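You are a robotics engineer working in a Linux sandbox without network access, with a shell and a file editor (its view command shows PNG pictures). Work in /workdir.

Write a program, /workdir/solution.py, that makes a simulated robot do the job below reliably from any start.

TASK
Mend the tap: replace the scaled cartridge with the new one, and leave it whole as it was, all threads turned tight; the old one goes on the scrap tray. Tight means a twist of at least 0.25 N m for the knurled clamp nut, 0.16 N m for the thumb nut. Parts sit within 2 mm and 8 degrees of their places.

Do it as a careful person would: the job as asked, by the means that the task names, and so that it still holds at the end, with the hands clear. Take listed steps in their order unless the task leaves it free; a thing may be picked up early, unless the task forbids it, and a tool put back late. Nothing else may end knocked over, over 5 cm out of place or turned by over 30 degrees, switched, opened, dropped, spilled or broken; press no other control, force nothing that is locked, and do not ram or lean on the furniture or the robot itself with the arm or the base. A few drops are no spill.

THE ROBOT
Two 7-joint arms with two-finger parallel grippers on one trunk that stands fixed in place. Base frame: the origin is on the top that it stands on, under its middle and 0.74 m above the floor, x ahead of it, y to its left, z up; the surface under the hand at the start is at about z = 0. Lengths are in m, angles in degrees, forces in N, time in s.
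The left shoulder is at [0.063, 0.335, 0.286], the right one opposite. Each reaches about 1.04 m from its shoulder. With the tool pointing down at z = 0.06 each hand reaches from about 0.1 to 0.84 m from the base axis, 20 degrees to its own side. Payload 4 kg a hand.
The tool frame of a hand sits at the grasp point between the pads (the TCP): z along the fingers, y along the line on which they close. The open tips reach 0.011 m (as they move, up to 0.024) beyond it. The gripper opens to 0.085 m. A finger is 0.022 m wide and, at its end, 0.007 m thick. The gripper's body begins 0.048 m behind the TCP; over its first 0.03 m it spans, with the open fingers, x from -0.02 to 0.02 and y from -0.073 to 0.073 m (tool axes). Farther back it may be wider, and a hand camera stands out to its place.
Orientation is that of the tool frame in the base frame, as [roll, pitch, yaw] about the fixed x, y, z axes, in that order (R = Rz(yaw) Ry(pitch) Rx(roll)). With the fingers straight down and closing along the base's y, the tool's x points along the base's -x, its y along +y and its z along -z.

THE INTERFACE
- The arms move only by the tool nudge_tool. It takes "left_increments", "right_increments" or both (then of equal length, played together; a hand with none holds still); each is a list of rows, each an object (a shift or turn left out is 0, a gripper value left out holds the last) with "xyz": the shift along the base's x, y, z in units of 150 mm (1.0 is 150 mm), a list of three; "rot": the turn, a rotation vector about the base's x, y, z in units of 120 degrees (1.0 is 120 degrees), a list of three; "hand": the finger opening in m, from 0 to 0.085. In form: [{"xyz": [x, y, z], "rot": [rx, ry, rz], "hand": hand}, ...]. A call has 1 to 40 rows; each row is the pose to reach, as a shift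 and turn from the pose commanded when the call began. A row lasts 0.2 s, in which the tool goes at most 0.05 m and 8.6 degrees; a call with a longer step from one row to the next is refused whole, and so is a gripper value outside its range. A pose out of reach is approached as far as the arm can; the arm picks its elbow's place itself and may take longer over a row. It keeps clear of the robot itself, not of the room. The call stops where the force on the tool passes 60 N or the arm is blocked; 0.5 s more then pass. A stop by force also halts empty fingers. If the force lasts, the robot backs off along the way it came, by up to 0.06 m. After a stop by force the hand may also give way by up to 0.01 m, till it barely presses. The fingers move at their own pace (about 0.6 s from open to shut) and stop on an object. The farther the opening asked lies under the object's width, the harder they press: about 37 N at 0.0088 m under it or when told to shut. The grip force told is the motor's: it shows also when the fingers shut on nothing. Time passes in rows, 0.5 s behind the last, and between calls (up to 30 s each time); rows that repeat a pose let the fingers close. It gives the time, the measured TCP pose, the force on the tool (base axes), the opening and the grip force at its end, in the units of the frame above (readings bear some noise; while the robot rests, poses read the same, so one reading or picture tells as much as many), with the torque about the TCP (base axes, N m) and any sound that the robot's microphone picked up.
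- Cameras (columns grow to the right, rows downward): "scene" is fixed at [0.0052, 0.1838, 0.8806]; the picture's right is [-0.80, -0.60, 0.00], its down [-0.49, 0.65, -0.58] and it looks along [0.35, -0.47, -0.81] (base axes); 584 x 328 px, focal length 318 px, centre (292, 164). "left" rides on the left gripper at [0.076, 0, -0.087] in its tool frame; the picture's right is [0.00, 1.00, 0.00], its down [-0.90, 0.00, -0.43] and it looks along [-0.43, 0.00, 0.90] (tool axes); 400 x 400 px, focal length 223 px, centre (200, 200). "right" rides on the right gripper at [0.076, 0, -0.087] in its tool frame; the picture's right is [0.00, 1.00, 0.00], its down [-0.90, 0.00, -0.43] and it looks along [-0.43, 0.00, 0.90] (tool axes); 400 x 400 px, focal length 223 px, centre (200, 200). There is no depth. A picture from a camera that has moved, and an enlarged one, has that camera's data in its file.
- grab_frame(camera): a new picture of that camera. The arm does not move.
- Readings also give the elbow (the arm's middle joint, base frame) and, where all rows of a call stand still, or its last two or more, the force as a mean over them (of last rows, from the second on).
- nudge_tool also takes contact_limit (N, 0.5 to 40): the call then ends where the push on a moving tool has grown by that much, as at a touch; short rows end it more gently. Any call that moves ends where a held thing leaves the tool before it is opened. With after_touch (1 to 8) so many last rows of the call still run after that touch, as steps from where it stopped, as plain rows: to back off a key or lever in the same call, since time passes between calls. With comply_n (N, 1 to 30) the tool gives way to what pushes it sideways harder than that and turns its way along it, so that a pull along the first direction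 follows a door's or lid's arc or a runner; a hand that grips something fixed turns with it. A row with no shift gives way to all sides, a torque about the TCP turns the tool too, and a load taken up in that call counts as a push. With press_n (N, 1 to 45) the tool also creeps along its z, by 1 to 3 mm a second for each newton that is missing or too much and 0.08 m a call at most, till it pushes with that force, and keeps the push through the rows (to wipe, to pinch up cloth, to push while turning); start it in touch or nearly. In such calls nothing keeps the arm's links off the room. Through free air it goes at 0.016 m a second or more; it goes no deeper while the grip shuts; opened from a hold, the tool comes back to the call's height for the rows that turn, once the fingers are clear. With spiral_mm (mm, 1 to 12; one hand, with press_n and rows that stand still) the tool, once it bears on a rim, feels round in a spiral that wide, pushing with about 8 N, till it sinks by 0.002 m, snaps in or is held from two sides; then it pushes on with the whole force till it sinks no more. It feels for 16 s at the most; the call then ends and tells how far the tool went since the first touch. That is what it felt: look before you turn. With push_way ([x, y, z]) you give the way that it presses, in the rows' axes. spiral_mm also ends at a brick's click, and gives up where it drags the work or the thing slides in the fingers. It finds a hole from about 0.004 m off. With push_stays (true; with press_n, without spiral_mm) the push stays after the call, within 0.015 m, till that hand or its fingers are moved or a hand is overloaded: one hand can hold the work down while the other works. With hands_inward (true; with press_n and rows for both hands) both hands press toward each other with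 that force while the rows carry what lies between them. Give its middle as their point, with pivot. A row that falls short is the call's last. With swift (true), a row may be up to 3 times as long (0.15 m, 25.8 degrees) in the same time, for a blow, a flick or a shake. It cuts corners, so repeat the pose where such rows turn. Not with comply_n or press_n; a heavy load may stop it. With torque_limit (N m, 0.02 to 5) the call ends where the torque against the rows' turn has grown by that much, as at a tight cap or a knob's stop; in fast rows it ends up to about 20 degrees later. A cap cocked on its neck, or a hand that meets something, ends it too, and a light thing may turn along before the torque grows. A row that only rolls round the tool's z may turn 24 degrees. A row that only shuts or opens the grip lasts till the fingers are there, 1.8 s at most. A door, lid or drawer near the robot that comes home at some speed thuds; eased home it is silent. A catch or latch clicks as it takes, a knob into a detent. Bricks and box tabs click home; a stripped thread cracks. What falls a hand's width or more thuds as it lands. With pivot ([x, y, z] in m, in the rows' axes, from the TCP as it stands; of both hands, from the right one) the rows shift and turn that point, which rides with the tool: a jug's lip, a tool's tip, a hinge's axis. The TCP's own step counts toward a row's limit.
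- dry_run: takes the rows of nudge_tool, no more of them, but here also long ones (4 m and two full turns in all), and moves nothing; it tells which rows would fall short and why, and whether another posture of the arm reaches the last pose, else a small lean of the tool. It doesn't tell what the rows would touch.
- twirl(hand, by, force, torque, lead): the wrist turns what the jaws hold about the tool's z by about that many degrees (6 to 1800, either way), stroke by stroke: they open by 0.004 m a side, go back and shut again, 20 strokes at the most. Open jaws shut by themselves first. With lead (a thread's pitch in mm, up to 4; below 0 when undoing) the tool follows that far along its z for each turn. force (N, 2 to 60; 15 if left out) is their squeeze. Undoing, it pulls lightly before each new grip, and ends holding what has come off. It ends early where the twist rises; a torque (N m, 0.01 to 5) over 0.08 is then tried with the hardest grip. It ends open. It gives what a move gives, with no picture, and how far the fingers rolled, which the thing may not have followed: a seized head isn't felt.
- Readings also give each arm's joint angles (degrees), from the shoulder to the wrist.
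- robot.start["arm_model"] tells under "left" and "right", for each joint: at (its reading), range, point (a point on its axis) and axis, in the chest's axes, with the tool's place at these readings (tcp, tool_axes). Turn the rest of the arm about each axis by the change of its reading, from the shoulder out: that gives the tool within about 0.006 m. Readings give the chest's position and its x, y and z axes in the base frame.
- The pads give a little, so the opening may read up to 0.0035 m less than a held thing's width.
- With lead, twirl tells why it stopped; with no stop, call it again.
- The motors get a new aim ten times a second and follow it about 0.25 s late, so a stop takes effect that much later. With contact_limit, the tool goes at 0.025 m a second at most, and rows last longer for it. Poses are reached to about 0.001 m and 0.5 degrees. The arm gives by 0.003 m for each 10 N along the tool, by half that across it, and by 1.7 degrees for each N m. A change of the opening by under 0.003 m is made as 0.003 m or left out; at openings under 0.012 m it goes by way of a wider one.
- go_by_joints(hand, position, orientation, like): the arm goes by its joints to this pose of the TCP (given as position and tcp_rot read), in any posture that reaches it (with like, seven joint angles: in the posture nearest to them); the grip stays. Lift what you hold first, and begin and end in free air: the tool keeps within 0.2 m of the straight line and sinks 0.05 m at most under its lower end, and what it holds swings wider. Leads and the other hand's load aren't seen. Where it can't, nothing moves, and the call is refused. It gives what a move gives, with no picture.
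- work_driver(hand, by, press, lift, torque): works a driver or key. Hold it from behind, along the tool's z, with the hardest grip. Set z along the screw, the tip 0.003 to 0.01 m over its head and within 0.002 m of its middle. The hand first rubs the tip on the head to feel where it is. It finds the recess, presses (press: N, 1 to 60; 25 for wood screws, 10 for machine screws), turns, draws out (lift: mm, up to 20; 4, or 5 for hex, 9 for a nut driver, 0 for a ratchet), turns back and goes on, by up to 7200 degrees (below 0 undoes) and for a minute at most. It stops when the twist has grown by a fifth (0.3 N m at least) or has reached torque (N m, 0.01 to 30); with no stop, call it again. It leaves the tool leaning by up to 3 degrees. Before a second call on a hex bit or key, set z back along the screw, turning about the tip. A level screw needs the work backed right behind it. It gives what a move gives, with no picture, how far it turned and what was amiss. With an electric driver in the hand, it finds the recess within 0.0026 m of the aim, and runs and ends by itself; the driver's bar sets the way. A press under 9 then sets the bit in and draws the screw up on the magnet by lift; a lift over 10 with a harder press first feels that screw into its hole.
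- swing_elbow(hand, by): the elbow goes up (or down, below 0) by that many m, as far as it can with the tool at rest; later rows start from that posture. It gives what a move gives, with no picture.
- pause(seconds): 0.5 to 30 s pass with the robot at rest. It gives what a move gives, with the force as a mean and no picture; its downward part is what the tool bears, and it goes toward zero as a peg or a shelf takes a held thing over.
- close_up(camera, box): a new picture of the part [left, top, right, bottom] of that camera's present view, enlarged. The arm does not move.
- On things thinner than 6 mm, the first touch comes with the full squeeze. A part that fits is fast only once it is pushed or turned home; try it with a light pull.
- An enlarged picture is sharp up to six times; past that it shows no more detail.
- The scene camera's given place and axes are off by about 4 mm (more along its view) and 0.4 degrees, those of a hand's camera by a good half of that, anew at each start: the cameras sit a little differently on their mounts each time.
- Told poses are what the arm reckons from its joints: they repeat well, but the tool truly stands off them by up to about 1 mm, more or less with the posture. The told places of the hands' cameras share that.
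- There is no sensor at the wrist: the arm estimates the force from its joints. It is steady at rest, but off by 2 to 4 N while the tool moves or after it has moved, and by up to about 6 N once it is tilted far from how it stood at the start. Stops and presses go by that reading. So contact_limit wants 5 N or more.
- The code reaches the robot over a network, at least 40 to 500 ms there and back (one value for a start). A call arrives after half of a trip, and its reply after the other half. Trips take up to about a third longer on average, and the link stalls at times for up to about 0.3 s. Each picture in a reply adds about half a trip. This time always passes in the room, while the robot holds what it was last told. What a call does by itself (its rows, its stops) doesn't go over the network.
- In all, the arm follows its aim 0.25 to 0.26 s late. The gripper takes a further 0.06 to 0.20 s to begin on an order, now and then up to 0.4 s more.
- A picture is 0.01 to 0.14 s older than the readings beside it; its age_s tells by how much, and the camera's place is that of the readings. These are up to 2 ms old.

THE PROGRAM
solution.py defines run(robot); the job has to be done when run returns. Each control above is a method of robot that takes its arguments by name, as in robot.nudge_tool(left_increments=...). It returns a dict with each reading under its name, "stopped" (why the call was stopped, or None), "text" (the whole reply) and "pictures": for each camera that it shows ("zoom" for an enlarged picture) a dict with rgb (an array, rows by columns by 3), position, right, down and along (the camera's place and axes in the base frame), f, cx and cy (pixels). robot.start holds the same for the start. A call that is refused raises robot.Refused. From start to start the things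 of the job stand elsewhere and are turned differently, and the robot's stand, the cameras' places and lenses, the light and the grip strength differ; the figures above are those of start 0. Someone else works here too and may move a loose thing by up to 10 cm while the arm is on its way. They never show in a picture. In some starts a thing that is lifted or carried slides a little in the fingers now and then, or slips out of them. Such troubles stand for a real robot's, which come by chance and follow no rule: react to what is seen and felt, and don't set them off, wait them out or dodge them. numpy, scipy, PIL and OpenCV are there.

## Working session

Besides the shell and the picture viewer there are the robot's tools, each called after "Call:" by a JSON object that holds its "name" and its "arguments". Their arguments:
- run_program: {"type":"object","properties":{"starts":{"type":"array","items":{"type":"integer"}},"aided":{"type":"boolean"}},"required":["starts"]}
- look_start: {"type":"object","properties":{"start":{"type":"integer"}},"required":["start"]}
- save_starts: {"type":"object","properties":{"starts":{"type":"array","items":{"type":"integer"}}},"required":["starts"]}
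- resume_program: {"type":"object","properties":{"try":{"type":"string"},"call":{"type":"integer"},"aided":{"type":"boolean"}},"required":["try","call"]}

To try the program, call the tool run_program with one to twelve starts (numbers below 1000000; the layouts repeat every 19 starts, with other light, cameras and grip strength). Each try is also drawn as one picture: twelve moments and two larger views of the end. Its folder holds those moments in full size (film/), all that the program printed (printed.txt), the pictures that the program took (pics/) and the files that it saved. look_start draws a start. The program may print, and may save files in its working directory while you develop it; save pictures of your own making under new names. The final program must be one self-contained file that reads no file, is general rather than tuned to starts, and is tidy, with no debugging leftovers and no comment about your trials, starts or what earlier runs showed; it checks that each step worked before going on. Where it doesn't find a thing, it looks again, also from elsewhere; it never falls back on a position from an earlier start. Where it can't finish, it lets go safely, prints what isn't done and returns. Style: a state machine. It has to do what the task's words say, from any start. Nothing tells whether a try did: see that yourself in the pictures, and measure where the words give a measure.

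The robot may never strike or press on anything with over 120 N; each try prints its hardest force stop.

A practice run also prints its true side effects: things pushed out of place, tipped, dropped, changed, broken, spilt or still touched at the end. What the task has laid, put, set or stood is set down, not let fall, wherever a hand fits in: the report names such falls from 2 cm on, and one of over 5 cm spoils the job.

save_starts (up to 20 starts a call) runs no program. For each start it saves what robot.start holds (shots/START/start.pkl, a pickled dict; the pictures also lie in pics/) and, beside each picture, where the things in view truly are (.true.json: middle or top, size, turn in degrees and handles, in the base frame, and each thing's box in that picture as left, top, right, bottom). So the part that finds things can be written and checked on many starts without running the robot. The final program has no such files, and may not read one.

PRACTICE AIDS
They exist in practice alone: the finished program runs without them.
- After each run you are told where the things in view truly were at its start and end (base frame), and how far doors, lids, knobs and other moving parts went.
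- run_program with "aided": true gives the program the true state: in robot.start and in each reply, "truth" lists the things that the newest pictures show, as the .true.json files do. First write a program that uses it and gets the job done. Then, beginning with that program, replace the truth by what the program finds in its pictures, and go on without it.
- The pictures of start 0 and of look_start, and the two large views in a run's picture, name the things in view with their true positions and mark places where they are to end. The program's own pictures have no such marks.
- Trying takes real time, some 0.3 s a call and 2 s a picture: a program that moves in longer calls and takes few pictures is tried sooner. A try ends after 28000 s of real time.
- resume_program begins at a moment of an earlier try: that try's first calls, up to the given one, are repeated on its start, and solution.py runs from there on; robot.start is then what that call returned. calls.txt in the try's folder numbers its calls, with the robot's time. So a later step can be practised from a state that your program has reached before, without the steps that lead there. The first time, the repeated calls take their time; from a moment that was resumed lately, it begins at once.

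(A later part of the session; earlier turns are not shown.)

```bash
cd /workdir && cat src/60_job.py
```

```text
# ---------------------------------------------------------------- the job

CALIBRATION_VIEWS = (  # roll, tilt, distance, slant
    (110, 0, 0.18, -3), (90, 0, 0.23, 45), (50, 25, 0.27, 25), (0, 0, 0.18, 25), (0, 20, 0.2, -3),
    (-40, -15, 0.2, 25), (-70, 0, 0.18, -3), (-90, 0, 0.23, 45), (-130, 0, 0.18, 20))
SURVEY_LINES = (0.36, 0.44, 0.28)  # how far ahead the table is surveyed, one for each attempt
STROKE = 240.0  # of the wrist, to undo a nut
MOST_FAILURES, MOST_VISITS = 5, 16  # of one state with one part


class Repair(Fitter):
    """The state machine. Each state is a method that gives the state to follow, or None at the end."""

    def __init__(self, robot):
        super().__init__(robot)
        self.troubles = (Trouble, robot.Refused)
        self.part = None  # the part that the present state deals with
        self.loose = False  # whether the topmost part on the tap has yet to be fastened
        self.askew = None  # the pose of the topmost part, if it has to come off again
        self.regrip = False  # whether the held part is to be put down and taken anew
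        self.missing = {}  # the parts to look for, with where they were last
        self.failures, self.visits = Counter(), Counter()

    def run(self):
        state = self.find_tap
        while state:
            step = state.__name__, self.part
            self.visits[step] += state != self.recover
            if self.failures[step] >= MOST_FAILURES or self.visits[step] > MOST_VISITS:
                state = self.give_up
            try:
                state = state()
            except self.troubles as trouble:
                print(f"{step[0]}{f' ({self.part.name})' if self.part else ''}: {trouble}")
                self.failures[step] += 1
                state = self.recover

    def failed(self, state):
        return self.failures[state.__name__, self.part]

    def choose(self, state, part=None):
        self.part = part
        return state

    def next_state(self):
        """The state that the bench, as it is now, calls for."""
        bench, stack = self.bench, self.bench.stack
        if bench.tap is None:
            return self.choose(self.find_tap)
        if not bench.charted:
            return self.choose(self.chart)
        wanted = first(MENDED[len(stack):]) if bench.in_scrap_tray(OLD_CARTRIDGE) else OLD_CARTRIDGE
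        if self.held:
            ready = self.held is wanted and wanted in MENDED and not self.regrip
            return self.choose(self.set_on if ready else self.put_down, self.held)
        if self.missing:
            return self.choose(self.search, first(self.missing))
        if OLD_CARTRIDGE in stack or self.askew is not None:
            return self.choose(self.take_off, stack[-1])
        if self.loose:
            return self.choose(self.fasten, stack[-1])
        return self.choose(self.fetch if wanted else self.inspect, wanted)

    def lose(self, part, last):
        """Note that a part is not known to be where it was."""
        self.missing[part] = last[:3, 3]
        self.bench.places.pop(part, None)
        if part in self.bench.stack:
            self.bench.stack.remove(part)
            self.askew, self.loose = None, False

    # ---- getting to know the bench

    def find_tap(self):
        self.rest(self.helper)
        views = self.survey(SURVEY_LINES[(self.visits["find_tap", None] - 1) % 3])
        frames = [frame for x, y in product((0.2, 0.4, 0.6), (-0.4, -0.2, 0, 0.2, 0.4))
                  for frame in yawed(pose((x, y, 0)), range(90, 270, 9))]
        for _, tap in distinct(hunt(views, WHOLE_TAP_SHAPE, frames, grid(0.1, 9 * MM), 6 * MM, 9, 16), 0.02)[:3]:
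            near = apply(tap, DOTS.mean(0) + UP * LEVER.seat)
            self.travel(self.arm.drawn_in(self.arm.viewpoint(near, self.upright_tools(near)[0], 0.33)), within=0.02)
            if lever_dots(self.arm.look(near, 0.1), near) is not None:
                break
        else:
            raise Trouble("the tap was not found")
        frames = [frame @ pose((-0.22, 0, 0)) for frame in yawed(tap, range(-48, 49, 4))]
        score, leaflet = hunt(views, LEAFLET_SHAPE, frames, grid(0.16, 0.012), 8 * MM, 4)[0]
        if score > 0.2:
            self.bench.fixtures["leaflet"] = LEAFLET_SHAPE, leaflet
        self.arm, self.helper = sorted((self.arm, self.helper), key=lambda arm: abs(norm(tap[:2, 3] - arm.shoulder[:2]) - 0.53))
        self.rest(self.helper)
        self.bench.tap = tap
        return self.calibrate

    def calibrate(self):
        """Find how the camera sits on its mount, from views of the lever's dots."""
        arm, bench = self.arm, self.bench
        near = apply(bench.seat(LEVER), DOTS.mean(0))
        sightings = []
        try:
            for roll, tilt, distance, slant in CALIBRATION_VIEWS:
                tools = self.upright_tools(near, [roll + 7 * self.failed(self.calibrate)], [tilt])
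                if self.go_look(near, tools, [slant], [distance], OPEN):
                    view = arm.look(near, 0.07)
                    sightings += [(view, pixels) for pixels in [lever_dots(view, near)] if pixels is not None]
        finally:
            tap, bench.tap = bench.tap, None
        if len(sightings) < 4:
            raise Trouble("the dots on the lever were not found")
        correction, dots, misfit = camera_correction(sightings, near)
        if misfit > 0.4 * MM:
            raise Trouble("the views of the lever disagree")
        arm.correction, bench.tap = correction, shifted(tap, dots.mean(0) - near)
        return self.next_state()

    def chart(self):
        """Find the trays and the bare parts of the table."""
        bench = self.bench
        views = self.survey(SURVEY_LINES[self.failed(self.chart) % 3])
        bench.chart(views)
        self.find_tray("spares tray", SPARES_TRAY_SHAPE, views, bench.top(), 0.3)
        if not self.find_tray("scrap tray", SCRAP_TRAY_SHAPE, views, bench.top(), 0.3):
            raise Trouble("the scrap tray was not found")
        if NEW_CARTRIDGE not in [self.held, *bench.stack, *bench.places, *self.missing]:
            self.lose(NEW_CARTRIDGE, bench.fixtures.get("spares tray", (None, bench.tap))[1])
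        bench.charted = True
        return self.next_state()

    def search(self):
        """Look for a part: on the tap if it was last there, then on the table in ever wider circles."""
        part, bench, last = self.part, self.bench, self.missing[self.part]
        if norm((last - bench.top())[:2]) < 0.06:
            self.locate_tap([], opening=OPEN)
            score, place = self.measure(part)
            if score > FOUND:
                bench.stack.append(part)
                self.askew = place
                del self.missing[part]
                return self.next_state()
        attempt = self.failed(self.search)
        tiles = sorted(grid(0.6, 0.2) + 0.07 * attempt * heading(45), key=norm)
        spots = [spot for spot in last * (1, 1, 0) + np.array(tiles[:9 + 8 * attempt]) if spot[0] > -0.05]
        place = first(place for place in (self.look_round(part, spot) for spot in spots) if place is not None)
        if place is None:
            bench.charted = False
            raise Trouble("it was not found")
        bench.places[part] = place
        del self.missing[part]
        return self.next_state()

    # ---- taking apart

    def take_off(self):
        part, arm, bench = self.part, self.arm, self.bench
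        if self.askew is None:
            self.locate_tap(self.removal_plan(part, bench.seat(part))[1][:1], opening=part.width + SPARE)
        place = bench.seat(part) if self.askew is None else self.askew
        hold, tools = self.removal_plan(part, place)
        tool = self.first_usable(part, tools, ["tap"])
        if tool is None:
            raise Trouble("the hand cannot get at it")
        try:
            self.reach_for(part, place, tool)
            if part.pitch:
                arm.move(tool, within=0.5 * MM)
            self.close_on(part)
            grip = inverse(arm.tool) @ place
            if part.pitch:
                self.unscrew(part, tool)
            elif not self.comes_along():
                if hold is None:
                    raise Trouble("it sticks")
                self.steady_tap(hold)
        finally:
            self.lose(part, place)
        del self.missing[part]
        self.now_holding(part, grip)
        arm.rise(0.02, step=2 * MM)
        arm.rise(max((SPINDLE_TOP if bench.stack else COLLAR_TOP) + 0.012 - (arm.tool @ grip)[2, 3], 2 * MM), step=0.01)
        self.leave_tap()
        return self.next_state()

    def removal_plan(self, part, place):
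        """The other hand's pose, should it be needed, and the grasps of a part on the tap, the best first."""
        if part is LEVER:
            return None, self.grasps(part, place, (-10, 0, 10, -20, 20))
        tools = self.grasps(part, place, [0])
        if part.pitch:
            return None, sorted(tools, key=lambda tool: abs(self.arm.roll(tool) + STROKE / 2))
        hold = self.holding_pose(tools)
        gap = partial(gap_between, hold)
        tools.sort(key=gap, reverse=True)
        if part is OLD_CARTRIDGE and not self.failed(self.take_off):
            for tilt in (0, 10, 20):
                tool = max(self.grasps(part, place, [tilt]), key=gap, default=None)
                if tool is not None and gap(tool) > MARGINS[0] and self.scrap_pose(inverse(tool) @ place) is not None:
                    return hold, [tool] + tools
        return hold, tools

    def unscrew(self, part, tool):
        """Turn the gripped nut back stroke by stroke, until a light pull takes it along."""
        arm = self.arm
        if self.askew is not None and self.comes_along():
            return
        for stroke in range(1, 14):
            if arm.twist(STROKE, 8, 0.7, part.pitch):
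                raise Trouble("it turns too hard")
            if self.comes_along():
                return
            arm.set_fingers(part.width + SPARE)
            arm.move(shifted(tool, UP * min(stroke * STROKE / 360 * part.pitch * MM, part.ride)), within=0.5 * MM)
            self.close_on(part)
        raise Trouble("it does not come off its thread")

    def put_down(self):
        """The old cartridge goes into the scrap tray, any other part onto bare table."""
        part, tool = self.part, None
        self.check_grip()
        lying = resting_tilt(part, self.grip)[0] > 0
        if part is LEVER and lying and not self.failed(self.turn_lever_over) % 2:
            if apply(inverse(self.grip), -UP)[0] > 0.5:
                return self.turn_lever_over
        if part is OLD_CARTRIDGE and (tool := self.scrap_pose(self.grip)) is not None:
            self.check_scrap_tray([tool])
            self.check_grip()
            tool = self.scrap_pose(self.grip)
        if tool is None and lying:
            tool = first(tool for tool in islice(self.parking_poses(part, self.grip), 30)
                         if self.first_usable(part, self.righting_grasps(part, tool @ self.grip)) is not None)
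        if tool is None:
            tool = first(self.parking_poses(part, self.grip))
        if tool is None or self.failed(self.put_down) % 2:
            self.bench.charted = False
        if tool is None:
            raise Trouble("there is no room to put it down")
        self.touch_down(tool)
        self.regrip = False
        self.leave_lying()
        if not self.check_place(part, [self.arm.tool]):
            self.lose(part, self.bench.places[part])
        return self.next_state()

    # ---- putting together

    def fetch(self):
        part, bench = self.part, self.bench
        if part is LEVER and on_its_side(bench.places[part]):
            return self.tip_lever_over
        try:
            if not self.check_place(part, [self.fetching_grasp(part)], (5, 25)):
                raise Trouble("it is not where it was")
            self.reach_for(part, bench.places[part], self.fetching_grasp(part))
            self.close_on(part)
        except self.troubles:
            self.lose(part, bench.places[part])
            raise
        self.now_holding(part, inverse(self.arm.tool) @ bench.places[part])
        self.arm.rise(0.04, step=0.015)
        return self.next_state()

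    def fetching_grasp(self, part):
        """A grasp with which a part can be brought to its goal, or stood up, or else at least be moved."""
        place = self.bench.places[part]
        tools = self.grasps(part, place, (0, 10, 20, -10, -20, 26, 35, -30, 45, 55, 63))

        def serves(tool):
            grip = inverse(tool) @ place
            return (self.scrap_pose(grip) if part is OLD_CARTRIDGE else self.mounting_pose(part, grip)) is not None

        if lean_of(place) < 45:
            best = first(tool for margin in MARGINS for tool in tools if serves(tool) and self.usable(part, tool, margin))
        else:
            best = self.first_usable(part, self.righting_grasps(part, place))
        if best is None or self.failed(self.fetch) > 1:
            best = self.first_usable(part, tools[self.failed(self.fetch):] + tools)
        if best is None:
            raise Trouble("the hand cannot get at it")
        return best

    def tip_lever_over(self):
        """Push a lever that stands on its edge over onto its underside."""
        place = self.bench.places[LEVER]
        way = -heading(bearing(place[:, 2]))
        point = place[:3, 3] - 0.035 * way + UP * (0.011 + PAD)
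        tool = self.first_usable(LEVER, [pinch(LEVER, point, bearing(way) + side, tilt) for tilt in (0, 25, -25) for side in (90, -90)])
        if tool is None:
            raise Trouble("the hand cannot get at it")
        self.travel(shifted(tool, UP * 0.03), 0.0)
        self.lose(LEVER, place)
        if not self.arm.feel(tool, step=4 * MM):
            self.arm.feel(shifted(tool, 0.04 * way), step=3 * MM)
        self.arm.rise(0.05)
        return self.next_state()

    def turn_lever_over(self):
        """Swing a lever that is held upside down past the vertical, rest its hub on the table and lay it down."""
        facing = np.sign(self.grip[1, 1])
        point = apply(inverse(self.grip), UP * (tip_reach(LEVER.width) - PAD))
        flat = pose(turn=(0, LEVER.leans[0], 0))
        last_grip = inverse(pinch(LEVER, apply(flat, point), 90 + 90 * facing, 0, -1)) @ flat
        first_tilt = 78 if facing > 0 else -58
        raised = abs(wrap(upright_tilt(self.grip) - first_tilt)) + LEVER.leans[0]
        hinge = pose((-0.0194, 0, 0))
        for last in islice(self.parking_poses(LEVER, last_grip), 60):
            place = at_height(last @ last_grip @ hinge, 0)
            arc = [pinch(LEVER, apply(place @ pose(turn=(0, -raised * share, 0)) @ inverse(hinge), point),
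                         azimuth_of(last), first_tilt * share, 2 * MM) for share in np.linspace(1, 0, 25)]
            if all(self.usable(LEVER, tool, MARGINS[1]) for tool in arc[::8]):
                break
        else:
            raise Trouble("there is no room to turn it over")
        self.touch_down(arc[0])
        self.arm.follow(arc[1:], contact_limit=30)
        self.grip, self.regrip = last_grip, False
        self.lose(LEVER, self.arm.tool @ last_grip)
        self.let_go()
        return self.next_state()

    def set_on(self):
        part, arm, bench = self.part, self.arm, self.bench
        tool = self.mounting_pose(part, self.grip)
        if tool is not None:
            self.locate_tap([tool], (2,))
            self.check_grip()
            tool = self.mounting_pose(part, self.grip)
        self.regrip = tool is None or self.failed(self.set_on) % 2 == 1
        if tool is None:
            return self.next_state()
        above = shifted(tool, UP * ((SPINDLE_TOP if bench.stack else COLLAR_TOP) + 7 * MM - part.seat - part.ride))
        self.travel(shifted(above, UP * 0.012))
        arm.move(above, within=0.25 * MM)
        arm.feel(shifted(tool, -UP * (part.ride + 3 * MM)))
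        if arm.tool[2, 3] - tool[2, 3] > 2.5 * MM:
            arm.press(12, spiral_mm=3)
        if arm.tool[2, 3] - tool[2, 3] > 2.5 * MM:
            raise Trouble("it does not go on")
        if part.push_fit:
            arm.press(15)
        bench.stack.append(part)
        self.loose, self.regrip = True, False
        self.let_go()
        return self.next_state()

    def fasten(self):
        """Screw or press the topmost part home, and see that it is there."""
        part, seat = self.part, self.bench.seat(self.part)
        if self.failed(self.fasten):
            self.locate_tap([], opening=OPEN)
            seat = self.bench.seat(part)
        try:
            if part.pitch:
                self.screw_down(part, seat)
            elif part is DOME:
                self.press_home(seat)
            score, place = self.measure(part)
            off = inverse(seat) @ place
            if score < SEEN or off[2, 3] > 1.5 * MM or lean_of(off) > 6 or (part.keyed and abs(yaw_of(off)) > 6):
                raise Trouble("it is not home")
        except self.troubles:
            self.lose(part, seat)
            raise
        self.loose = False
        return self.next_state()

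    def screw_down(self, part, seat):
        arm = self.arm
        tool = pinch(part, apply(seat, part.grip + UP * PAD), arm.bearing_to(seat[:3, 3]) + 80, 0)
        self.reach_for(part, shifted(seat, UP * part.ride), shifted(tool, UP * part.ride))
        for _ in range(7):
            stopped = arm.call("twirl", hand=arm.name, by=540, lead=part.pitch, force=30, torque=part.torque)
            arm.move(shifted(tool, UP * np.clip(arm.tool[2, 3] - tool[2, 3], 0, part.ride)), within=0.5 * MM)
            if stopped:
                self.close_on(part)
                tight = arm.twist(-10, 0.35, part.torque)
                arm.set_fingers(part.width + SPARE)
                if tight:
                    return arm.rise(0.05, step=0.015)
        raise Trouble("it does not get tight")

    def press_home(self, seat):
        """Press the dome down with a finger tip on either side of the spindle."""
        arm, opening = self.arm, 0.0215
        tool = tool_pose(apply(seat, UP * (DOME.height + tip_reach(opening))), azimuth_of(arm.tool))
        self.travel(shifted(tool, UP * 0.04), opening, within=0.4 * MM)
        arm.feel(shifted(tool, -UP * 3 * MM), step=3 * MM)
        if arm.miss(tool) < 6 * MM:
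            arm.press(45)
        arm.set_fingers(0.04)
        arm.rise(0.045, step=0.015)

    # ---- the end, and trouble

    def inspect(self):
        """See that the old cartridge is still in the scrap tray, and clear the hands."""
        self.check_scrap_tray([])
        if not self.check_place(OLD_CARTRIDGE, []):
            self.lose(OLD_CARTRIDGE, self.bench.places[OLD_CARTRIDGE])
        if not self.bench.in_scrap_tray(OLD_CARTRIDGE):
            return self.next_state()
        self.rest(self.arm)
        print("The tap is mended.")
        return None

    def recover(self):
        """Get the hands clear after a step has failed."""
        arm = self.arm
        if self.held and not arm.least_opening:
            self.lose(self.held, arm.tool @ self.grip)
            self.held, self.regrip = None, False
        if not self.held:
            arm.set_fingers(max(arm.opening, self.part.width + SPARE) if self.part else OPEN)
        over_tap = self.bench.tap is not None and norm((arm.tool[:3, 3] - self.bench.top())[:2]) < 0.06
        lift = (0.225 if over_tap else 0.1) - arm.tool[2, 3]
        if lift > 0:
            arm.rise(lift, step=6 * MM)
        self.leave_tap()
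        return self.next_state()

    def give_up(self):
        """Put down what is held, clear the hands and tell what is left to do."""
        def lower_and_let_go():
            if self.held:
                self.arm.feel(at_height(self.arm.tool, 0), step=4 * MM)
                self.let_go()

        def park():
            if self.held and (tool := first(self.parking_poses(self.held, self.grip))) is not None:
                self.touch_down(tool)
                self.leave_lying()

        for step in (self.leave_tap, park, lower_and_let_go, lambda: self.rest(self.arm)):
            with suppress(*self.troubles):
                step()
        stack = [] if OLD_CARTRIDGE in self.bench.stack else self.bench.stack
        fitted = len(stack) - (self.loose or self.askew is not None) if stack else 0
        undone = [f"fit the {part.name}" for part in MENDED[fitted:]]
        if not self.bench.in_scrap_tray(OLD_CARTRIDGE):
            undone.insert(0, "bring the scaled cartridge to the scrap tray")
        print("Not done:", "; ".join(undone) or "the last check")


def run(robot):
    Repair(robot).run()
```

```bash
cd /workdir && cat src/20_view.py src/22_fit.py src/25_dots.py
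```

```text
# ---------------------------------------------------------------- pictures

def camera_pose(picture):
    frame = np.eye(4)
    axes = np.column_stack([picture["right"], picture["down"], picture["along"]])
    frame[:3, :3] = Rotation.from_matrix(axes).as_matrix()
    frame[:3, 3] = picture["position"]
    return frame


def tip_reach(opening):
    """How far the finger tips stand beyond the TCP."""
    return np.sqrt(0.0575 ** 2 - (opening / 2 - 0.0055) ** 2) - 0.033


def gripper_boxes(opening):
    """Opposite corners of the boxes that enclose the fingers and the palm, in the tool frame."""
    half, tip = opening / 2, tip_reach(opening)
    boxes = [((-0.022, -0.075, -0.08), (0.022, 0.075, -0.044))]
    for side in (-1, 1):
        boxes += [((-0.011, side * half, tip - 0.014), (0.011, side * (half + 0.009), tip)),
                  ((-0.011, side * half, tip - 0.04), (0.011, side * (half + 0.016), tip - 0.014)),
                  ((-0.02, side * (half + 0.003), -0.05), (0.02, side * (half + 0.035), tip - 0.034))]
    return np.array(boxes)


def ramp(values, zero, one):
    return np.clip((values - zero) / (one - zero), 0, 1)


def sample(image, pixels, outside=0.0):
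    """Bilinear values of an image at an array of (column, row) places."""
    flat = pixels.reshape(-1, 2).astype(np.float32)
    padded = np.resize(flat, (len(flat) // 1024 + 1, 1024, 2))
    values = cv2.remap(image, padded, None, cv2.INTER_LINEAR, borderValue=(outside,) * 4)
    return values.reshape(-1, *image.shape[2:])[:len(flat)].reshape(pixels.shape[:-1] + image.shape[2:])


class View:
    """A picture with its camera's pose, and the gripper that hides some of it."""

    def __init__(self, picture, correction, tool, opening):
        self.rgb = np.asarray(picture["rgb"], np.float32)
        self.told = camera_pose(picture)
        self.camera = self.told @ correction
        self.eye = self.camera[:3, 3]
        self.focal = picture["f"]
        self.centre = np.array([picture["cx"], picture["cy"]]) - 0.5
        self.tool, self.opening = tool, opening
        self.cache = {}

    def project(self, points):
        local = (np.asarray(points) - self.eye) @ self.camera[:3, :3]
        return self.centre + self.focal * local[..., :2] / np.maximum(local[..., 2:], 1e-3)

    def on_plane(self, pixel, z):
        ray = self.camera[:3, :3] @ np.append((np.asarray(pixel) - self.centre) / self.focal, 1.0)
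        return self.eye + ray * (z - self.eye[2]) / ray[2]

    def scale(self, point):
        """Pixels per metre at a point."""
        return self.focal / max((point - self.eye) @ self.camera[:3, 2], 0.02)

    def shows(self, points):
        """Which points lie in the picture and are not hidden by the gripper."""
        pixels = self.project(points)
        seen = np.all((pixels > 2) & (pixels < np.array(self.rgb.shape[1::-1]) - 3), axis=-1)
        to_tool = inverse(self.tool)
        eye = apply(to_tool, self.eye)
        rays = apply(to_tool, points) - eye
        rays[np.abs(rays) < 1e-9] = 1e-9
        for corner, opposite in gripper_boxes(self.opening):
            first, second = (corner - eye) / rays, (opposite - eye) / rays
            enter, leave = np.minimum(first, second).max(-1), np.maximum(first, second).min(-1)
            seen &= ~((enter < leave) & (enter < 1) & (leave > 0))
        return seen

    def gradients(self):
        """Colour gradients along columns and rows, with the dark tones stretched."""
        if "gradients" not in self.cache:
            tones = cv2.GaussianBlur(np.sqrt(self.rgb + 8) * 16, (0, 0), 1.0)
            self.cache["gradients"] = [cv2.Sobel(tones, cv2.CV_32F, *order, scale=1 / 8) for order in ((1, 0), (0, 1))]
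        return self.cache["gradients"]

    def edge_field(self, blur):
        """Thin edges as vectors of twice their normal's angle, spread over so many pixels."""
        if "edges" not in self.cache:
            gx, gy = self.gradients()
            xx, yy, xy = (gx * gx).mean(2), (gy * gy).mean(2), (gx * gy).mean(2)
            double = np.arctan2(2 * xy, xx - yy)
            strength = np.sqrt(np.hypot(2 * xy, xx - yy))
            grid = np.dstack(np.meshgrid(np.arange(strength.shape[1]), np.arange(strength.shape[0])))
            normal = np.dstack([np.cos(double / 2), np.sin(double / 2)])
            ridge = np.all([strength >= sample(strength, grid + s * normal) for s in (-1, 1)], axis=0)
            beside = np.minimum(*[sample(strength, grid + s * normal) for s in (-3, 3)])
            grain = max(np.percentile(strength, 30), 0.35)
            weight = ridge * ramp(strength - beside, 1.5 * grain, 6 * grain)
            self.cache["edges"] = np.dstack([weight * np.cos(double), weight * np.sin(double)]).astype(np.float32)
        blur = 0.9 * 1.2 ** round(np.log(np.clip(blur / 0.9, 1, 12)) / np.log(1.2))
        if blur not in self.cache:
            spread = cv2.GaussianBlur(self.cache["edges"], (0, 0), blur) * blur * np.sqrt(2 * np.pi)
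            self.cache[blur] = (spread / np.maximum(norm(spread), 1)[..., None]).astype(np.float32)
        return self.cache[blur]

    def colour(self, name):
        """How much each pixel looks like a named colour, from 0 to 1."""
        if name not in self.cache:
            hue, saturation, value = cv2.split(cv2.cvtColor(cv2.GaussianBlur(self.rgb, (0, 0), 0.8), cv2.COLOR_RGB2HSV))
            if name == "black":
                likeness = ramp(value / np.percentile(value, 80), 0.7, 0.45) * ramp(saturation * value, 40, 22)
            else:
                middle, width, least = HUES[name]
                likeness = (ramp(np.abs(wrap(hue - middle)), width + 8, width)
                            * ramp(saturation, 0.6 * least, least) * ramp(saturation * value, 10, 22))
            self.cache[name] = likeness.astype(np.float32)
        return self.cache[name]

    def bare(self):
        """Which pixels show the bare table: the largest light patch without edges."""
        if "bare" not in self.cache:
            tones = cv2.GaussianBlur(np.log(self.rgb + 20), (0, 0), 1.2)
            gx, gy = (cv2.Sobel(tones, cv2.CV_32F, *order, scale=1 / 8) for order in ((1, 0), (0, 1)))
            edges = (np.hypot(gx.mean(2), gy.mean(2)) > 0.04) | (np.hypot(gx.std(2), gy.std(2)) > 0.007)
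            light = tones.mean(2) > np.percentile(tones.mean(2), 70) - 0.6
            _, labels, sizes, _ = cv2.connectedComponentsWithStats(cv2.erode((light & ~edges).astype(np.uint8), np.ones((5, 5))))
            self.cache["bare"] = (labels == 1 + sizes[1:, cv2.CC_STAT_AREA].argmax()).astype(np.float32)
        return self.cache["bare"]


# ---------------------------------------------------------------- fitting shapes to pictures

def seen_outline(view, shape, frame, every=1):
    """The points of a shape's outline that a view shows, with their normals in the picture."""
    points, tangents = shape.outline(apply(inverse(frame), view.eye), every)
    points, tangents = apply(frame, points), tangents @ frame[:3, :3].T
    along = view.project(points + tangents * MM) - view.project(points)
    seen = view.shows(points) & (norm(along) > 0.2 * MM * view.scale(frame[:3, 3]))
    return points[seen], unit(along[seen, ::-1] * (1, -1))


def match(views, shape, frame, offsets=np.zeros((1, 3)), slack=0.2 * MM, every=1):
    """How well the views show the shape at each of these offsets from a pose, from 0 to 1."""
    edges, count, colours = np.zeros(len(offsets)), 50 / every, []
    for view in views:
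        points, normals = seen_outline(view, shape, frame, every)
        if not len(points):
            continue
        nx, ny = normals.T
        found = sample(view.edge_field(slack * view.scale(points.mean(0))), view.project(points + offsets[:, None]))
        edges += found[..., 0] @ (nx * nx - ny * ny) + found[..., 1] @ (2 * nx * ny)
        count += len(points)
        for name, patch in shape.paints:
            patch = apply(frame, patch[shape.unhidden(patch, apply(inverse(frame), view.eye))])
            patch = patch[view.shows(patch)]
            if len(patch) > 2:
                colours.append(sample(view.colour(name), view.project(patch + offsets[:, None])).mean(1))
    return edges / count * (0.5 + 0.5 * ramp(np.mean(colours, axis=0), 0.05, 0.5) if colours else 1)


def grid(reach, pitch, first=(1, 0, 0), second=(0, 1, 0)):
    """Offsets on a square grid along two directions."""
    steps = np.arange(-round(reach / pitch), round(reach / pitch) + 1) * pitch
    return (steps[:, None, None] * np.array(first) + steps[:, None] * np.array(second)).reshape(-1, 3)


def turned_by(frame, turn):
    """A pose turned about its own origin by a rotation vector in base axes."""
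    return pose(frame[:3, 3], turn) @ shifted(frame, -frame[:3, 3])


def yawed(frame, angles):
    return [turned_by(frame, UP * angle) for angle in angles]


def best_first(found):
    return sorted(found, key=lambda item: -item[0])


def distinct(found, apart):
    """Those of the (score, pose) pairs that are not close to a better one."""
    kept = []
    for score, frame in best_first(found):
        if all(norm((frame - other)[:3, 3]) > apart for _, other in kept):
            kept.append((score, frame))
    return kept


def scan(views, shape, frames, offsets, slack, count):
    """The best few (score, pose) among these poses shifted by these offsets."""
    found = []
    for frame in frames:
        scores = match(views, shape, frame, offsets, slack, every=3)
        for _ in range(min(count, 3)):
            best = scores.argmax()
            found.append((scores[best], shifted(frame, offsets[best])))
            scores[norm(offsets - offsets[best]) < 3 * slack] = -1
    return best_first(found)[:count]


def refine(views, shape, frame, freedoms):
    """Pull a shape onto the edges near it; gives (score, pose).

    Each freedom is a shift in mm and a turn in degrees about the shape's origin, in base axes.
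    """
    freedoms = np.array(freedoms, float)
    for reach in np.array([1.0, 0.7, 0.5, 0.35, 0.25, 0.25]) * MM:
        rows, gaps, weights = [], [], []
        for view in views:
            points, normals = seen_outline(view, shape, frame)
            if len(points) < 40:
                continue
            scale = view.scale(points.mean(0))
            width = max(reach * scale, 1.0)
            steps = np.arange(-2 * width - 1, 2 * width + 1, 0.25)
            pixels = view.project(points)
            places = pixels[:, None] + steps[:, None] * normals[:, None]
            gx, gy = (sample(gradient, places) for gradient in view.gradients())
            nx, ny = normals.T[..., None, None]
            slope = ndimage.gaussian_filter1d(norm(gx * nx + gy * ny) - norm(gy * nx - gx * ny), 2, axis=1)
            peaks = (slope[:, 1:-1] >= slope[:, :-2]) & (slope[:, 1:-1] > slope[:, 2:])
            merit = peaks * np.log1p(np.maximum(slope[:, 1:-1], 0) / 4) * np.exp(-0.5 * (steps[1:-1] / width) ** 2)
            moves = freedoms[:, None, :3] * MM + np.cross(np.radians(freedoms[:, None, 3:]), points - frame[:3, 3])
            rows.append(((view.project(points + moves) - pixels) * normals).sum(-1).T / width)
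            gaps.append(steps[1:-1][merit.argmax(1)] / width)
            weights.append(np.minimum(merit.max(1), 1.5))
        if not rows:
            return 0.0, frame
        rows, gaps, weights = np.vstack(rows), np.concatenate(gaps), np.concatenate(weights)
        step = np.zeros(len(freedoms))
        for _ in range(5):
            weighted = rows.T * weights / (1 + 4 * (gaps - rows @ step) ** 2)
            step = np.linalg.solve(weighted @ rows + 0.05 * np.eye(len(step)), weighted @ gaps)
        change = step @ freedoms
        frame = shifted(turned_by(frame, change[3:]), change[:3] * MM)
    return float(match(views, shape, frame)[0]), frame


FREE = np.eye(6)
SLIDE, SLIDE_AND_TURN = FREE[:2], FREE[[0, 1, 5]]


def fit(views, shape, frames, offsets, freedoms=SLIDE_AND_TURN, slack=0.8 * MM):
    """The best (score, pose) of a shape near these poses."""
    return best_first(refine(views, shape, frame, freedoms) for _, frame in scan(views, shape, frames, offsets, slack, 4))[0]


def hunt(views, shape, frames, offsets, slack, yaw_step, count=8):
    """Likely (score, pose) of a shape near these poses shifted by these offsets, best first."""
    found = []
    for _, frame in scan(views, shape, frames, offsets, slack, count):
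        for part in (2, 4):
            frames = yawed(frame, np.array([-0.5, 0, 0.5]) * yaw_step / part * 1.4)
            frame = scan(views, shape, frames, grid(4 * slack / part, slack / part), slack / part, 1)[0][1]
        found.append(refine(views, shape, frame, SLIDE_AND_TURN))
    return best_first(found)


def fit_leaning(views, part, frame):
    """The best (score, pose) of a part that may lean any way from a rough pose."""
    middle = pose(part.middle(pose()))
    for step, slack in ((20, 2 * MM), (14, 1.6 * MM), (9, 1.2 * MM), (5, 0.8 * MM)):
        frames = [frame @ middle @ pose(turn=turn) @ inverse(middle) for turn in grid(step, step)]
        offsets = np.array(list(product(range(-3, 4), repeat=3))) * 1.3 * slack
        frame = scan(views, part.shape, frames, offsets, slack, 1)[0][1]
    return fit(views, part.shape, spun(part, frame), grid(MM, MM), FREE)


def spun(part, frame):
    return [frame @ pose(turn=UP * spin) for spin in (range(0, 360, 8) if part.keyed else [0])]


# ---------------------------------------------------------------- calibrating a hand camera

def round_spots(view, colour, radius):
    """Middles of the round patches of a colour whose radius is about so many pixels."""
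    likeness = view.colour(colour)
    contours, _ = cv2.findContours((likeness > 0.5).astype(np.uint8), cv2.RETR_LIST, cv2.CHAIN_APPROX_NONE)
    gx, gy = view.gradients()
    spots = []
    for contour in contours:
        area = cv2.contourArea(contour)
        if len(contour) < 8 or not 0.35 < area / (np.pi * radius ** 2) < 1.7:
            continue
        middle, (short, long), _ = cv2.fitEllipse(contour)
        if short < 0.55 * long or abs(area / (np.pi * short * long / 4) - 1) > 0.1:
            continue
        rim = contour[:, 0].astype(float)
        outward = unit(rim - middle)
        steps = np.linspace(-3, 3, 25)
        places = rim[:, None] + steps[:, None] * outward[:, None]
        slope = norm(sample(gx, places) * outward[:, None, :1] + sample(gy, places) * outward[:, None, 1:])
        rim += outward * steps[slope.argmax(1), None]
        spots.append(np.array(cv2.fitEllipse(rim.astype(np.float32))[0]))
    return spots


def lever_dots(view, near):
    """Pixels of the lever's red and blue dot, which lie about as far off as the point near."""
    scale = view.scale(near)
    pairs = [np.array(pair) for pair in product(*(round_spots(view, c, DOT_RADIUS * scale) for c in ("red", "blue")))
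             if 0.6 < norm(pair[0] - pair[1]) / (DOT_SPACING * scale) < 1.3]
    return min(pairs, key=lambda pair: norm(pair.mean(0) - view.project(near)), default=None)


def camera_correction(sightings, near):
    """From (view, pixels of the dots): the camera's offset on its mount, the dots' places and the misfit."""
    def misfits(unknowns):
        correction, dots = pose(unknowns[:3] * MM, unknowns[3:6]), unknowns[6:].reshape(2, 3) * MM
        gaps = []
        for view, pixels in sightings:
            local = apply(inverse(view.told @ correction), dots)
            gaps.append((local[:, :2] - (pixels - view.centre) * local[:, 2:] / view.focal) / (0.15 * MM))
        return np.r_[np.ravel(gaps), unknowns[:3] / 4, unknowns[3:6] / 0.4, (dots[:, 2].mean() - near[2]) / (0.5 * MM)]

    result = least_squares(misfits, np.r_[np.zeros(6), near / MM, near / MM], loss="soft_l1")
    misfit = np.std(result.fun[:-7]) * 0.15 * MM
    return pose(result.x[:3] * MM, result.x[3:6]), result.x[6:].reshape(2, 3) * MM, misfit
```

```bash
cd /workdir && cat src/30_arm.py src/40_bench.py dev/hook.py ed.py lg.sh; ls runs | tail -15; ls runs/026_start11 | head -20
```

```text
# ---------------------------------------------------------------- the arms

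OPEN = 0.085
TOUCH = 7.0  # N


def azimuth_of(tool):
    return yaw_of(tool @ FLIP)


class Arm:
    """One arm with its gripper and its camera."""

    def __init__(self, robot, name):
        start, model = robot.start, robot.start["arm_model"][name]
        self.robot, self.name = robot, name
        self.shoulder = np.add(start["chest position"], model["point"][1])
        self.hand_length = norm(np.subtract(model["tcp"], model["point"][5]))
        self.roll_sign = np.sign(np.dot(model["axis"][6], model["tool_axes"][2]))
        self.read(start)
        self.whole_picture = start["pictures"][name]
        self.mount = inverse(self.tool) @ camera_pose(self.whole_picture)
        self.correction = np.eye(4)
        self.least_opening = None  # set while something is held

    def read(self, reply):
        position, angles, self.opening, force, joints, elbow = (
            reply[f"{self.name}_{key}"]
            for key in ("position", "tcp_rot", "opening", "contact_force", "joint angles", "elbow"))
        self.tool = pose(position, Rotation.from_euler("xyz", angles, degrees=True).as_rotvec(degrees=True))
        self.force = np.array(force)
        by_joints = bearing(self.wrist(self.tool) - elbow) - self.roll_sign * joints[6]
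        self.azimuth = by_joints + wrap(azimuth_of(self.tool) - by_joints)

    def call(self, control, **arguments):
        """Use a control of the robot; gives why it stopped early, if it did."""
        reply = getattr(self.robot, control)(**arguments)
        self.read(reply)
        stopped = reply["stopped"] or ""
        if self.least_opening and self.opening < self.least_opening:
            self.least_opening = None
            raise Trouble("it slipped out of the fingers")
        return stopped

    # ---- reach

    def wrist(self, tool):
        return tool[:3, 3] - self.hand_length * tool[:3, 2]

    def bearing_to(self, point):
        return bearing(point - self.shoulder)

    def roll(self, tool):
        return wrap(azimuth_of(tool) - self.bearing_to(self.wrist(tool)))

    def suits(self, tool):
        """A quick test of whether the arm can take this pose."""
        span = self.wrist(tool) - self.shoulder
        return 0.27 < norm(span) < 0.705 and norm(span[:2]) > 0.2 and abs(self.roll(tool)) < 155

    def drawn_in(self, tool):
        """The pose, shifted toward or away from the shoulder as far as the arm's reach demands."""
        span = self.wrist(tool) - self.shoulder
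        limits = np.sqrt(np.maximum(np.square([0.27, 0.71]) - span[2] ** 2, 0.04))
        return shifted(tool, heading(bearing(span)) * (np.clip(norm(span[:2]), *limits) - norm(span[:2])))

    def reaches(self, *goals):
        try:
            reply = self.robot.dry_run(**self.rows(self.route(goals, 0.4, 50)))
        except self.robot.Refused:
            return False
        return "fall short" not in reply["text"]

    # ---- moving

    def route(self, goals, step=0.045, turn=8.0):
        """Poses in even steps through the goals, turning the way that the wrist allows."""
        def coordinates(tool, azimuth):
            return np.r_[tool[:3, 3], azimuth, turn_of(inverse(tool_pose((0, 0, 0), azimuth)) @ tool)]

        poses, last = [], coordinates(self.tool, self.azimuth)
        for goal in goals:
            change = wrap(azimuth_of(goal) - last[3])
            azimuth = last[3] + change if abs(change) < 20 else self.bearing_to(self.wrist(goal)) + self.roll(goal)
            way = coordinates(goal, azimuth) - last
            count = int(max(norm(way[:3]) / step, norm(way[3:]) / turn)) + 1
            for here in last + way * np.arange(1, count + 1)[:, None] / count:
                poses.append(tool_pose(here[:3], here[3]) @ pose(turn=here[4:]))
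            last = last + way
        return poses

    def rows(self, poses, opening=None):
        rows, turn = [], np.zeros(3)
        for goal in poses:
            shortest = turn_of(goal @ inverse(self.tool))
            turn = min(shortest, shortest - 360 * unit(shortest), key=lambda option, last=turn: norm(option - last))
            rows.append({"xyz": ((goal - self.tool)[:3, 3] / 0.15).tolist(), "rot": (turn / 120).tolist()})
        if opening is not None:
            rows[0]["hand"] = float(min(opening, OPEN))
        return {f"{self.name}_increments": rows}

    def follow(self, poses, opening=None, **options):
        size = len(poses) if len(poses) <= 32 else 21
        for first in range(0, len(poses), size):
            if first and self.miss(poses[first - 1]) > 0.5 * MM:
                if self.miss(poses[first - 1]) > 0.02:
                    return "it fell short"
                poses[first:first + 1] = self.route([poses[first]])
            stopped = self.call("nudge_tool", **self.rows(poses[first:first + size], opening), **options)
            if stopped:
                return stopped
        return ""

    def miss(self, goal):
        """How far the tool is off a pose, a degree counting as a millimetre."""
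        return max(norm((goal - self.tool)[:3, 3]), norm(turn_of(goal @ inverse(self.tool))) * MM)

    def move(self, *goals, opening=None, step=0.045, within=3 * MM):
        """Go through free air, and make sure of having arrived."""
        step = min(step, 0.028) if self.least_opening else step
        stopped = self.follow(self.route(goals, step), opening)
        for _ in range(2):
            if not stopped and within < self.miss(goals[-1]) < 0.03:
                stopped = self.follow(self.route(goals[-1:], step))
        if stopped or self.miss(goals[-1]) > max(within, 4 * MM):
            raise Trouble(f"the {self.name} hand did not arrive. {stopped}")

    def rise(self, height, step=0.045):
        self.move(shifted(self.tool, UP * height), step=step, within=0.02)

    def feel(self, goal, limit=TOUCH, step=2 * MM):
        """Creep toward a pose; tells whether something was touched on the way."""
        return bool(self.follow(self.route([goal], step), contact_limit=limit))

    def twist(self, angle, step, limit, pitch=0.0):
        """Turn about the vertical, following a thread; tells whether the torque grew to the limit."""
        angles = np.linspace(0, angle, round(abs(angle) / step) + 1)[1:]
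        poses = [shifted(turned_by(self.tool, UP * each), UP * each / 360 * pitch * MM) for each in angles]
        return bool(self.follow(poses, torque_limit=limit))

    def press(self, force, rows=5, **options):
        return self.follow([self.tool] * rows, press_n=force, push_way=[0, 0, -1], **options)

    def set_fingers(self, opening):
        self.least_opening = None
        self.follow([self.tool], opening)

    # ---- looking

    def viewpoint(self, target, tool, distance=0.18, slant=25.0):
        """The tool pose, shifted so that the camera sees a point at this angle off the tool's z."""
        angle = np.radians(slant)
        return shifted(tool, target - apply(tool, self.mount[:3, 3] + distance * np.array([-np.sin(angle), 0, np.cos(angle)])))

    def look(self, target=None, size=None):
        """The camera's whole view, or an enlarged one that is so wide at a point."""
        if target is None:
            picture = self.robot.grab_frame(camera=self.name)["pictures"][self.name]
        else:
            whole = self.whole_picture
            extent = np.array(np.shape(whole["rgb"])[1::-1])
            local = apply(inverse(self.tool @ self.mount @ self.correction), target)
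            scale = whole["f"] / max(local[2], 0.02)
            half = int(np.clip(size * scale / 2, extent.min() / 12, extent.min() / 2))
            middle = np.clip(local[:2] * scale + (whole["cx"], whole["cy"]), half, extent - half).astype(int)
            box = np.r_[middle - half, middle + half].tolist()
            picture = self.robot.close_up(camera=self.name, box=box)["pictures"]["zoom"]
        return View(picture, self.correction, self.tool, self.opening)


# ---------------------------------------------------------------- what stands where

CELL = 0.005
GROUND = np.stack(np.meshgrid(np.arange(0, 0.8, CELL), np.arange(-0.75, 0.75, CELL), [0.0], indexing="ij"), -1)[:, :, 0]
TRUNK_SHAPE = block(-60, 45, 45, 0, 900)
WRIST_BOXES = [((-0.04, -0.04, -0.14), (0.04, 0.04, -0.08)), ((-0.044, -0.044, -0.36), (0.044, 0.044, -0.14)),
               ((0.04, -0.025, -0.125), (0.1, 0.025, -0.075))]


def hand_points(opening, margin):
    """Points that fill the hand and a margin round it, in the tool frame."""
    clouds = []
    for box in np.vstack([gripper_boxes(opening), WRIST_BOXES]):
        low, high = box.min(0) - margin, box.max(0) + margin
        pitch = 0.006 if box[1, 2] > -0.005 else 0.02
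        axes = [np.linspace(a, b, int((b - a) / pitch) + 2) for a, b in zip(low, high)]
        clouds.append(np.stack(np.meshgrid(*axes), -1).reshape(-1, 3))
    return np.vstack(clouds)


class Bench:
    """What is known of the table and the things on it."""

    def __init__(self):
        self.tap = None
        self.stack = [OLD_CARTRIDGE] + COVERS  # the parts on the tap, bottom first
        self.places = {}  # the poses of the parts that lie about
        self.fixtures = {"trunk": (TRUNK_SHAPE, pose())}
        self.bare = np.zeros(GROUND.shape[:2], bool)
        self.charted = False

    def seat(self, part, raised=0.0):
        return shifted(self.tap, UP * (part.seat + raised))

    def top(self):
        """The middle of what shows of the tap from above."""
        return self.tap[:3, 3] + UP * (0.145 if self.stack else 0.11)

    def top_shape(self):
        return sum((part.shape.moved(pose(UP * part.seat)) for part in self.stack[-3:]), BODY_SHAPE)

    def things(self, but=()):
        """(shape, pose) of everything but these parts; "tap" stands for the tap and all that is on it."""
        things = [thing for name, thing in self.fixtures.items() if name not in but]
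        things += [(part.shape, place) for part, place in self.places.items() if part not in but]
        if self.tap is not None and "tap" not in but:
            things += [(BOARD_SHAPE + BODY_SHAPE, self.tap)]
            things += [(part.shape, self.seat(part)) for part in self.stack if part not in but]
        return things

    def fills(self, points, but=()):
        """Which points lie inside something."""
        return np.any([shape.contains(apply(inverse(frame), points)) for shape, frame in self.things(but)], axis=0)

    def has_room(self, tool, opening, margin, but=()):
        points = apply(tool, hand_points(opening, margin))
        return points[:, 2].min() > -1.5 * margin and not self.fills(np.maximum(points, (-9, -9, 7 * MM)), but).any()

    def floor(self, points):
        """The points of the table, tray or board that lie under these points."""
        ground = np.asarray(points) * (1, 1, 0)
        heights = [height * self.fills(ground + UP * (height - 0.5 * MM), self.places) for height in (TRAY_FLOOR, BOARD_TOP)]
        return ground + np.max(heights, axis=0)[..., None] * UP

    def open_spots(self, around, reach, eye):
        """Spots near a point where a small thing could lie and be seen from a place."""
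        spots = self.floor(around + grid(reach, 4 * MM))
        rays = spots[:, None] + UP * 0.012 + np.arange(0, 0.16, 0.015)[:, None] * unit(eye - spots)[:, None]
        return spots[~self.fills(rays).any(1)]

    def chart(self, views):
        """Note where these views show bare table, and where they show something else."""
        shown = [view.shows(GROUND) for view in views]
        bare = [seen & (sample(view.bare(), view.project(GROUND)) > 0.5) for view, seen in zip(views, shown)]
        self.bare = np.where(np.any(shown, axis=0), np.any(bare, axis=0), self.bare)

    def elbow_room(self):
        """For each cell of the table, how far it is from anything that is not bare table."""
        free = self.bare & ~self.fills(GROUND + UP * 0.003) & ~self.fills(GROUND + UP * 0.01)
        return ndimage.distance_transform_edt(free).astype(np.float32) * CELL

    def in_scrap_tray(self, part):
        if part not in self.places:
            return False
        middle = apply(inverse(self.fixtures["scrap tray"][1]), part.middle(self.places[part]))
        return bool(np.all(np.abs(middle) < (0.05, 0.035, 0.045)))




# ======== development hooks
import pickle, sys, time, os, traceback
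np.set_printoptions(precision=2, suppress=True, linewidth=200)
_L = open('log.txt', 'w'); _N = [0, 0]; _J = []
def _log(*a): print(*a, file=_L, flush=True)
def _d(T): return '%s y%.1f l%.1f' % ((T[:3, 3] / MM).round(1), yaw_of(T), lean_of(T))
def _g(T): return '%s pitch %.1f spin %.1f' % ((T[:3, 3] / MM).round(2), bearing([-T[2, 2], T[0, 2]]), yaw_of(FLIP @ T))
class _Robot:
    def __init__(s, r): s.r = r; s.start = r.start; s.Refused = r.Refused; s.t = 0; s.truth = {}
    def __getattr__(s, n):
        def f(**k):
            try: r = getattr(s.r, n)(**k)
            except s.Refused as e: _log('   REFUSED', n, e); raise
            _N[0] += 1; s.t = r.get('t', s.t)
            for t in r.get('truth') or []: s.truth[t['name']] = t
            h = k.get('hand') or ('left' if 'left_increments' in k else 'right')
            opt = {a: b for a, b in k.items() if 'increments' not in a and a not in ('hand', 'push_way')}
            if n == 'dry_run':
                if 'fall short' in r['text']: _log('   dry', r['text'][:130])
            elif n not in ('grab_frame', 'close_up') and (opt or r['stopped'] or r.get('heard') or len(k.get(h + '_increments', [])) == 1 and k[h + '_increments'][0].get('hand') == 0) and (r.get('heard') or 'unscrew' not in [x.name for x in traceback.extract_stack()] or 'torque_limit' in k):
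                ex = {a: b for a, b in r.items() if not a.startswith(('left', 'right', 'chest', 'stopped')) and a not in ('t', 'text', 'stopped', 'pictures', 'truth')}
                _log('  #%d %s %s' % (_N[0], h[0], n[:5]), *opt.items(), np.array(r[h + '_position']) * 1000, 'F', np.array(r[h + '_contact_force']), 'M%.2f' % r[h + '_moment'][2], 'w%.1f' % (r[h + '_opening'] * 1000), (r['stopped'] or '')[:70], str(ex)[:200] if ex else '')
            return r
        return f
_look = Arm.look
def _l(s, *a, **k):
    v = _look(s, *a, **k); _N[1] += 1; v.n = _N[1]
    pickle.dump(dict(rgb=v.rgb.astype(np.uint8), position=v.told[:3, 3], right=v.told[:3, 0], down=v.told[:3, 1], along=v.told[:3, 2], f=v.focal, cx=v.centre[0] + .5, cy=v.centre[1] + .5, p=v.tool[:3, 3], R=v.tool[:3, :3], w=v.opening, corr=s.correction, truth=list(s.robot.truth.values())), open('p%d.pkl' % _N[1], 'wb'))
    return v
Arm.look = _l
def _wrap(name, show):
    f = globals()[name]
    def g(*a, **k):
        t = time.process_time(); r = f(*a, **k)
        if name in ('fit', 'hunt') and r:
            s, T = r if name == 'fit' else r[0]
            for v in a[0]:
                if s > getattr(v, 'best', -1): v.best = s; np.save('o%d.npy' % v.n, np.r_[[[s, s]], v.project(seen_outline(v, a[1], T)[0])])
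        _log('   ', sys._getframe(1).f_code.co_name, name, show(a, r), '%.1fs' % (time.process_time() - t)); return r
    globals()[name] = g
_wrap('fit', lambda a, r: 'p%s %.2f %s' % ([v.n for v in a[0]], r[0], _d(r[1])))
_wrap('hunt', lambda a, r: 'p%s %.2f %s' % ([v.n for v in a[0]], r[0][0], _d(r[0][1])) if r else '-')
_wrap('camera_correction', lambda a, r: 'n%d %s %s dots %s mis %.2f' % (len(a[0]), r[0][:3, 3] / MM, turn_of(r[0]), r[1].mean(0) / MM, r[2] / MM))
_cg = Fitter.check_grip
def _c(s):
    g = s.grip; r = _cg(s); _log('    grip', _g(g), '->', _g(s.grip), r); return r
Fitter.check_grip = _c
_ti = Trouble.__init__
def _t(s, *a):
    Exception.__init__(s, a[0][:90]); j = _J[0]; _log('!! TROUBLE', *a); print('#%d' % _N[0], end=' ')
Trouble.__init__ = _t
_PARTS = {p.name: p for p in COVERS + [OLD_CARTRIDGE, NEW_CARTRIDGE]}
_SH = {k: v for k, v in list(globals().items()) if k.endswith('_SHAPE')}
class _P(pickle.Pickler):
    def persistent_id(s, o):
        if isinstance(o, Part): return o.name
        if isinstance(o, Shape): return next(k for k, v in _SH.items() if v is o)
        if isinstance(o, _Robot): return 'robot'
        if isinstance(o, Arm): return 'arm:' + o.name
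        if isinstance(o, Bench): return 'bench'
def _state(name):
    f = getattr(Repair, name)
    def g(s):
        _J[1:] = [name]
        _log('== #%d t%.0f' % (_N[0], s.arm.robot.t), name, s.part.name if s.part else '')
        _P(open('s%d.pkl' % _N[0], 'wb')).dump((name, {k: v for k, v in s.__dict__.items() if not callable(v) and k != 'troubles'}, s.bench.__dict__, [s.arm.__dict__, s.helper.__dict__]))
        return f(s)
    g.__name__ = name; setattr(Repair, name, g)
for _n in 'find_tap calibrate chart search take_off put_down fetch set_on fasten inspect tip_lever_over turn_lever_over recover give_up'.split():
    if hasattr(Repair, _n): _state(_n)
RESUME = None
def run(robot):
    r = _Robot(robot)
    if RESUME:
        import io, base64, zlib
        j = Repair.__new__(Repair); objs = {'robot': r, 'bench': Bench(), 'arm:left': Arm.__new__(Arm), 'arm:right': Arm.__new__(Arm), **_PARTS, **_SH}
        u = pickle.Unpickler(io.BytesIO(zlib.decompress(base64.b64decode(RESUME[1])))); u.persistent_load = objs.get
        name, jd, bd, ad = u.load(); _N[0] = RESUME[0]
        for d in ad: objs['arm:' + d['name']].__dict__.update(d)
        A = Arm; globals()['Arm'] = lambda robot, n: objs['arm:' + n]; j.__init__(r); globals()['Arm'] = A
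        j.__dict__.update(jd); j.bench.__dict__.update(bd)
        j.find_tap = getattr(j, name)
    else:
        j = Repair(r)
    _J[:] = [j]
    if 'setup' in globals(): setup(j)
    try: j.run()
    except Exception: print(traceback.format_exc()[-700:]); _log(traceback.format_exc())
    _log('END cpu %.0f' % time.process_time())
def rep(f,*pairs):
    import glob
    f=glob.glob('/workdir/src/%s*'%f)[0] if '/' not in f else f
    s=open(f).read()
    for a,b in zip(pairs[::2],pairs[1::2]):
        if isinstance(a,tuple):
            i=s.index(a[0]);j=s.index(a[1],i) if a[1] else len(s);s=s[:i]+b+s[j:]
        else:
            assert s.count(a)==1,(s.count(a),a);s=s.replace(a,b)
    open(f,'w').write(s)
cut -c1-200 /workdir/runs/$1/log.txt | sed 's/stopped in row [0-9]* ([a-z]* hand): the force on the tool changed.*/TOUCH/; s/  */ /g; s/(.contact_limit., 7.0)/feel/; s/ nudge//; s/(.lead., [-0-9.]*) //; s/.fingers rolled.: //' | grep -v '^ *\(File\|~\|state =\|return\|try\)'
025_start2
025_start3
025_start6
026_start1
026_start10
026_start11
026_start12
026_start13
026_start2
026_start3
026_start4
026_start5
026_start7
026_start8
026_start9
calls.txt
film
film.png
log.txt
o1.npy
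o100.npy
o101.npy
o102.npy
o103.npy
o104.npy
o105.npy
o106.npy
o107.npy
o108.npy
o109.npy
o110.npy
o111.npy
o112.npy
o113.npy
o114.npy
```

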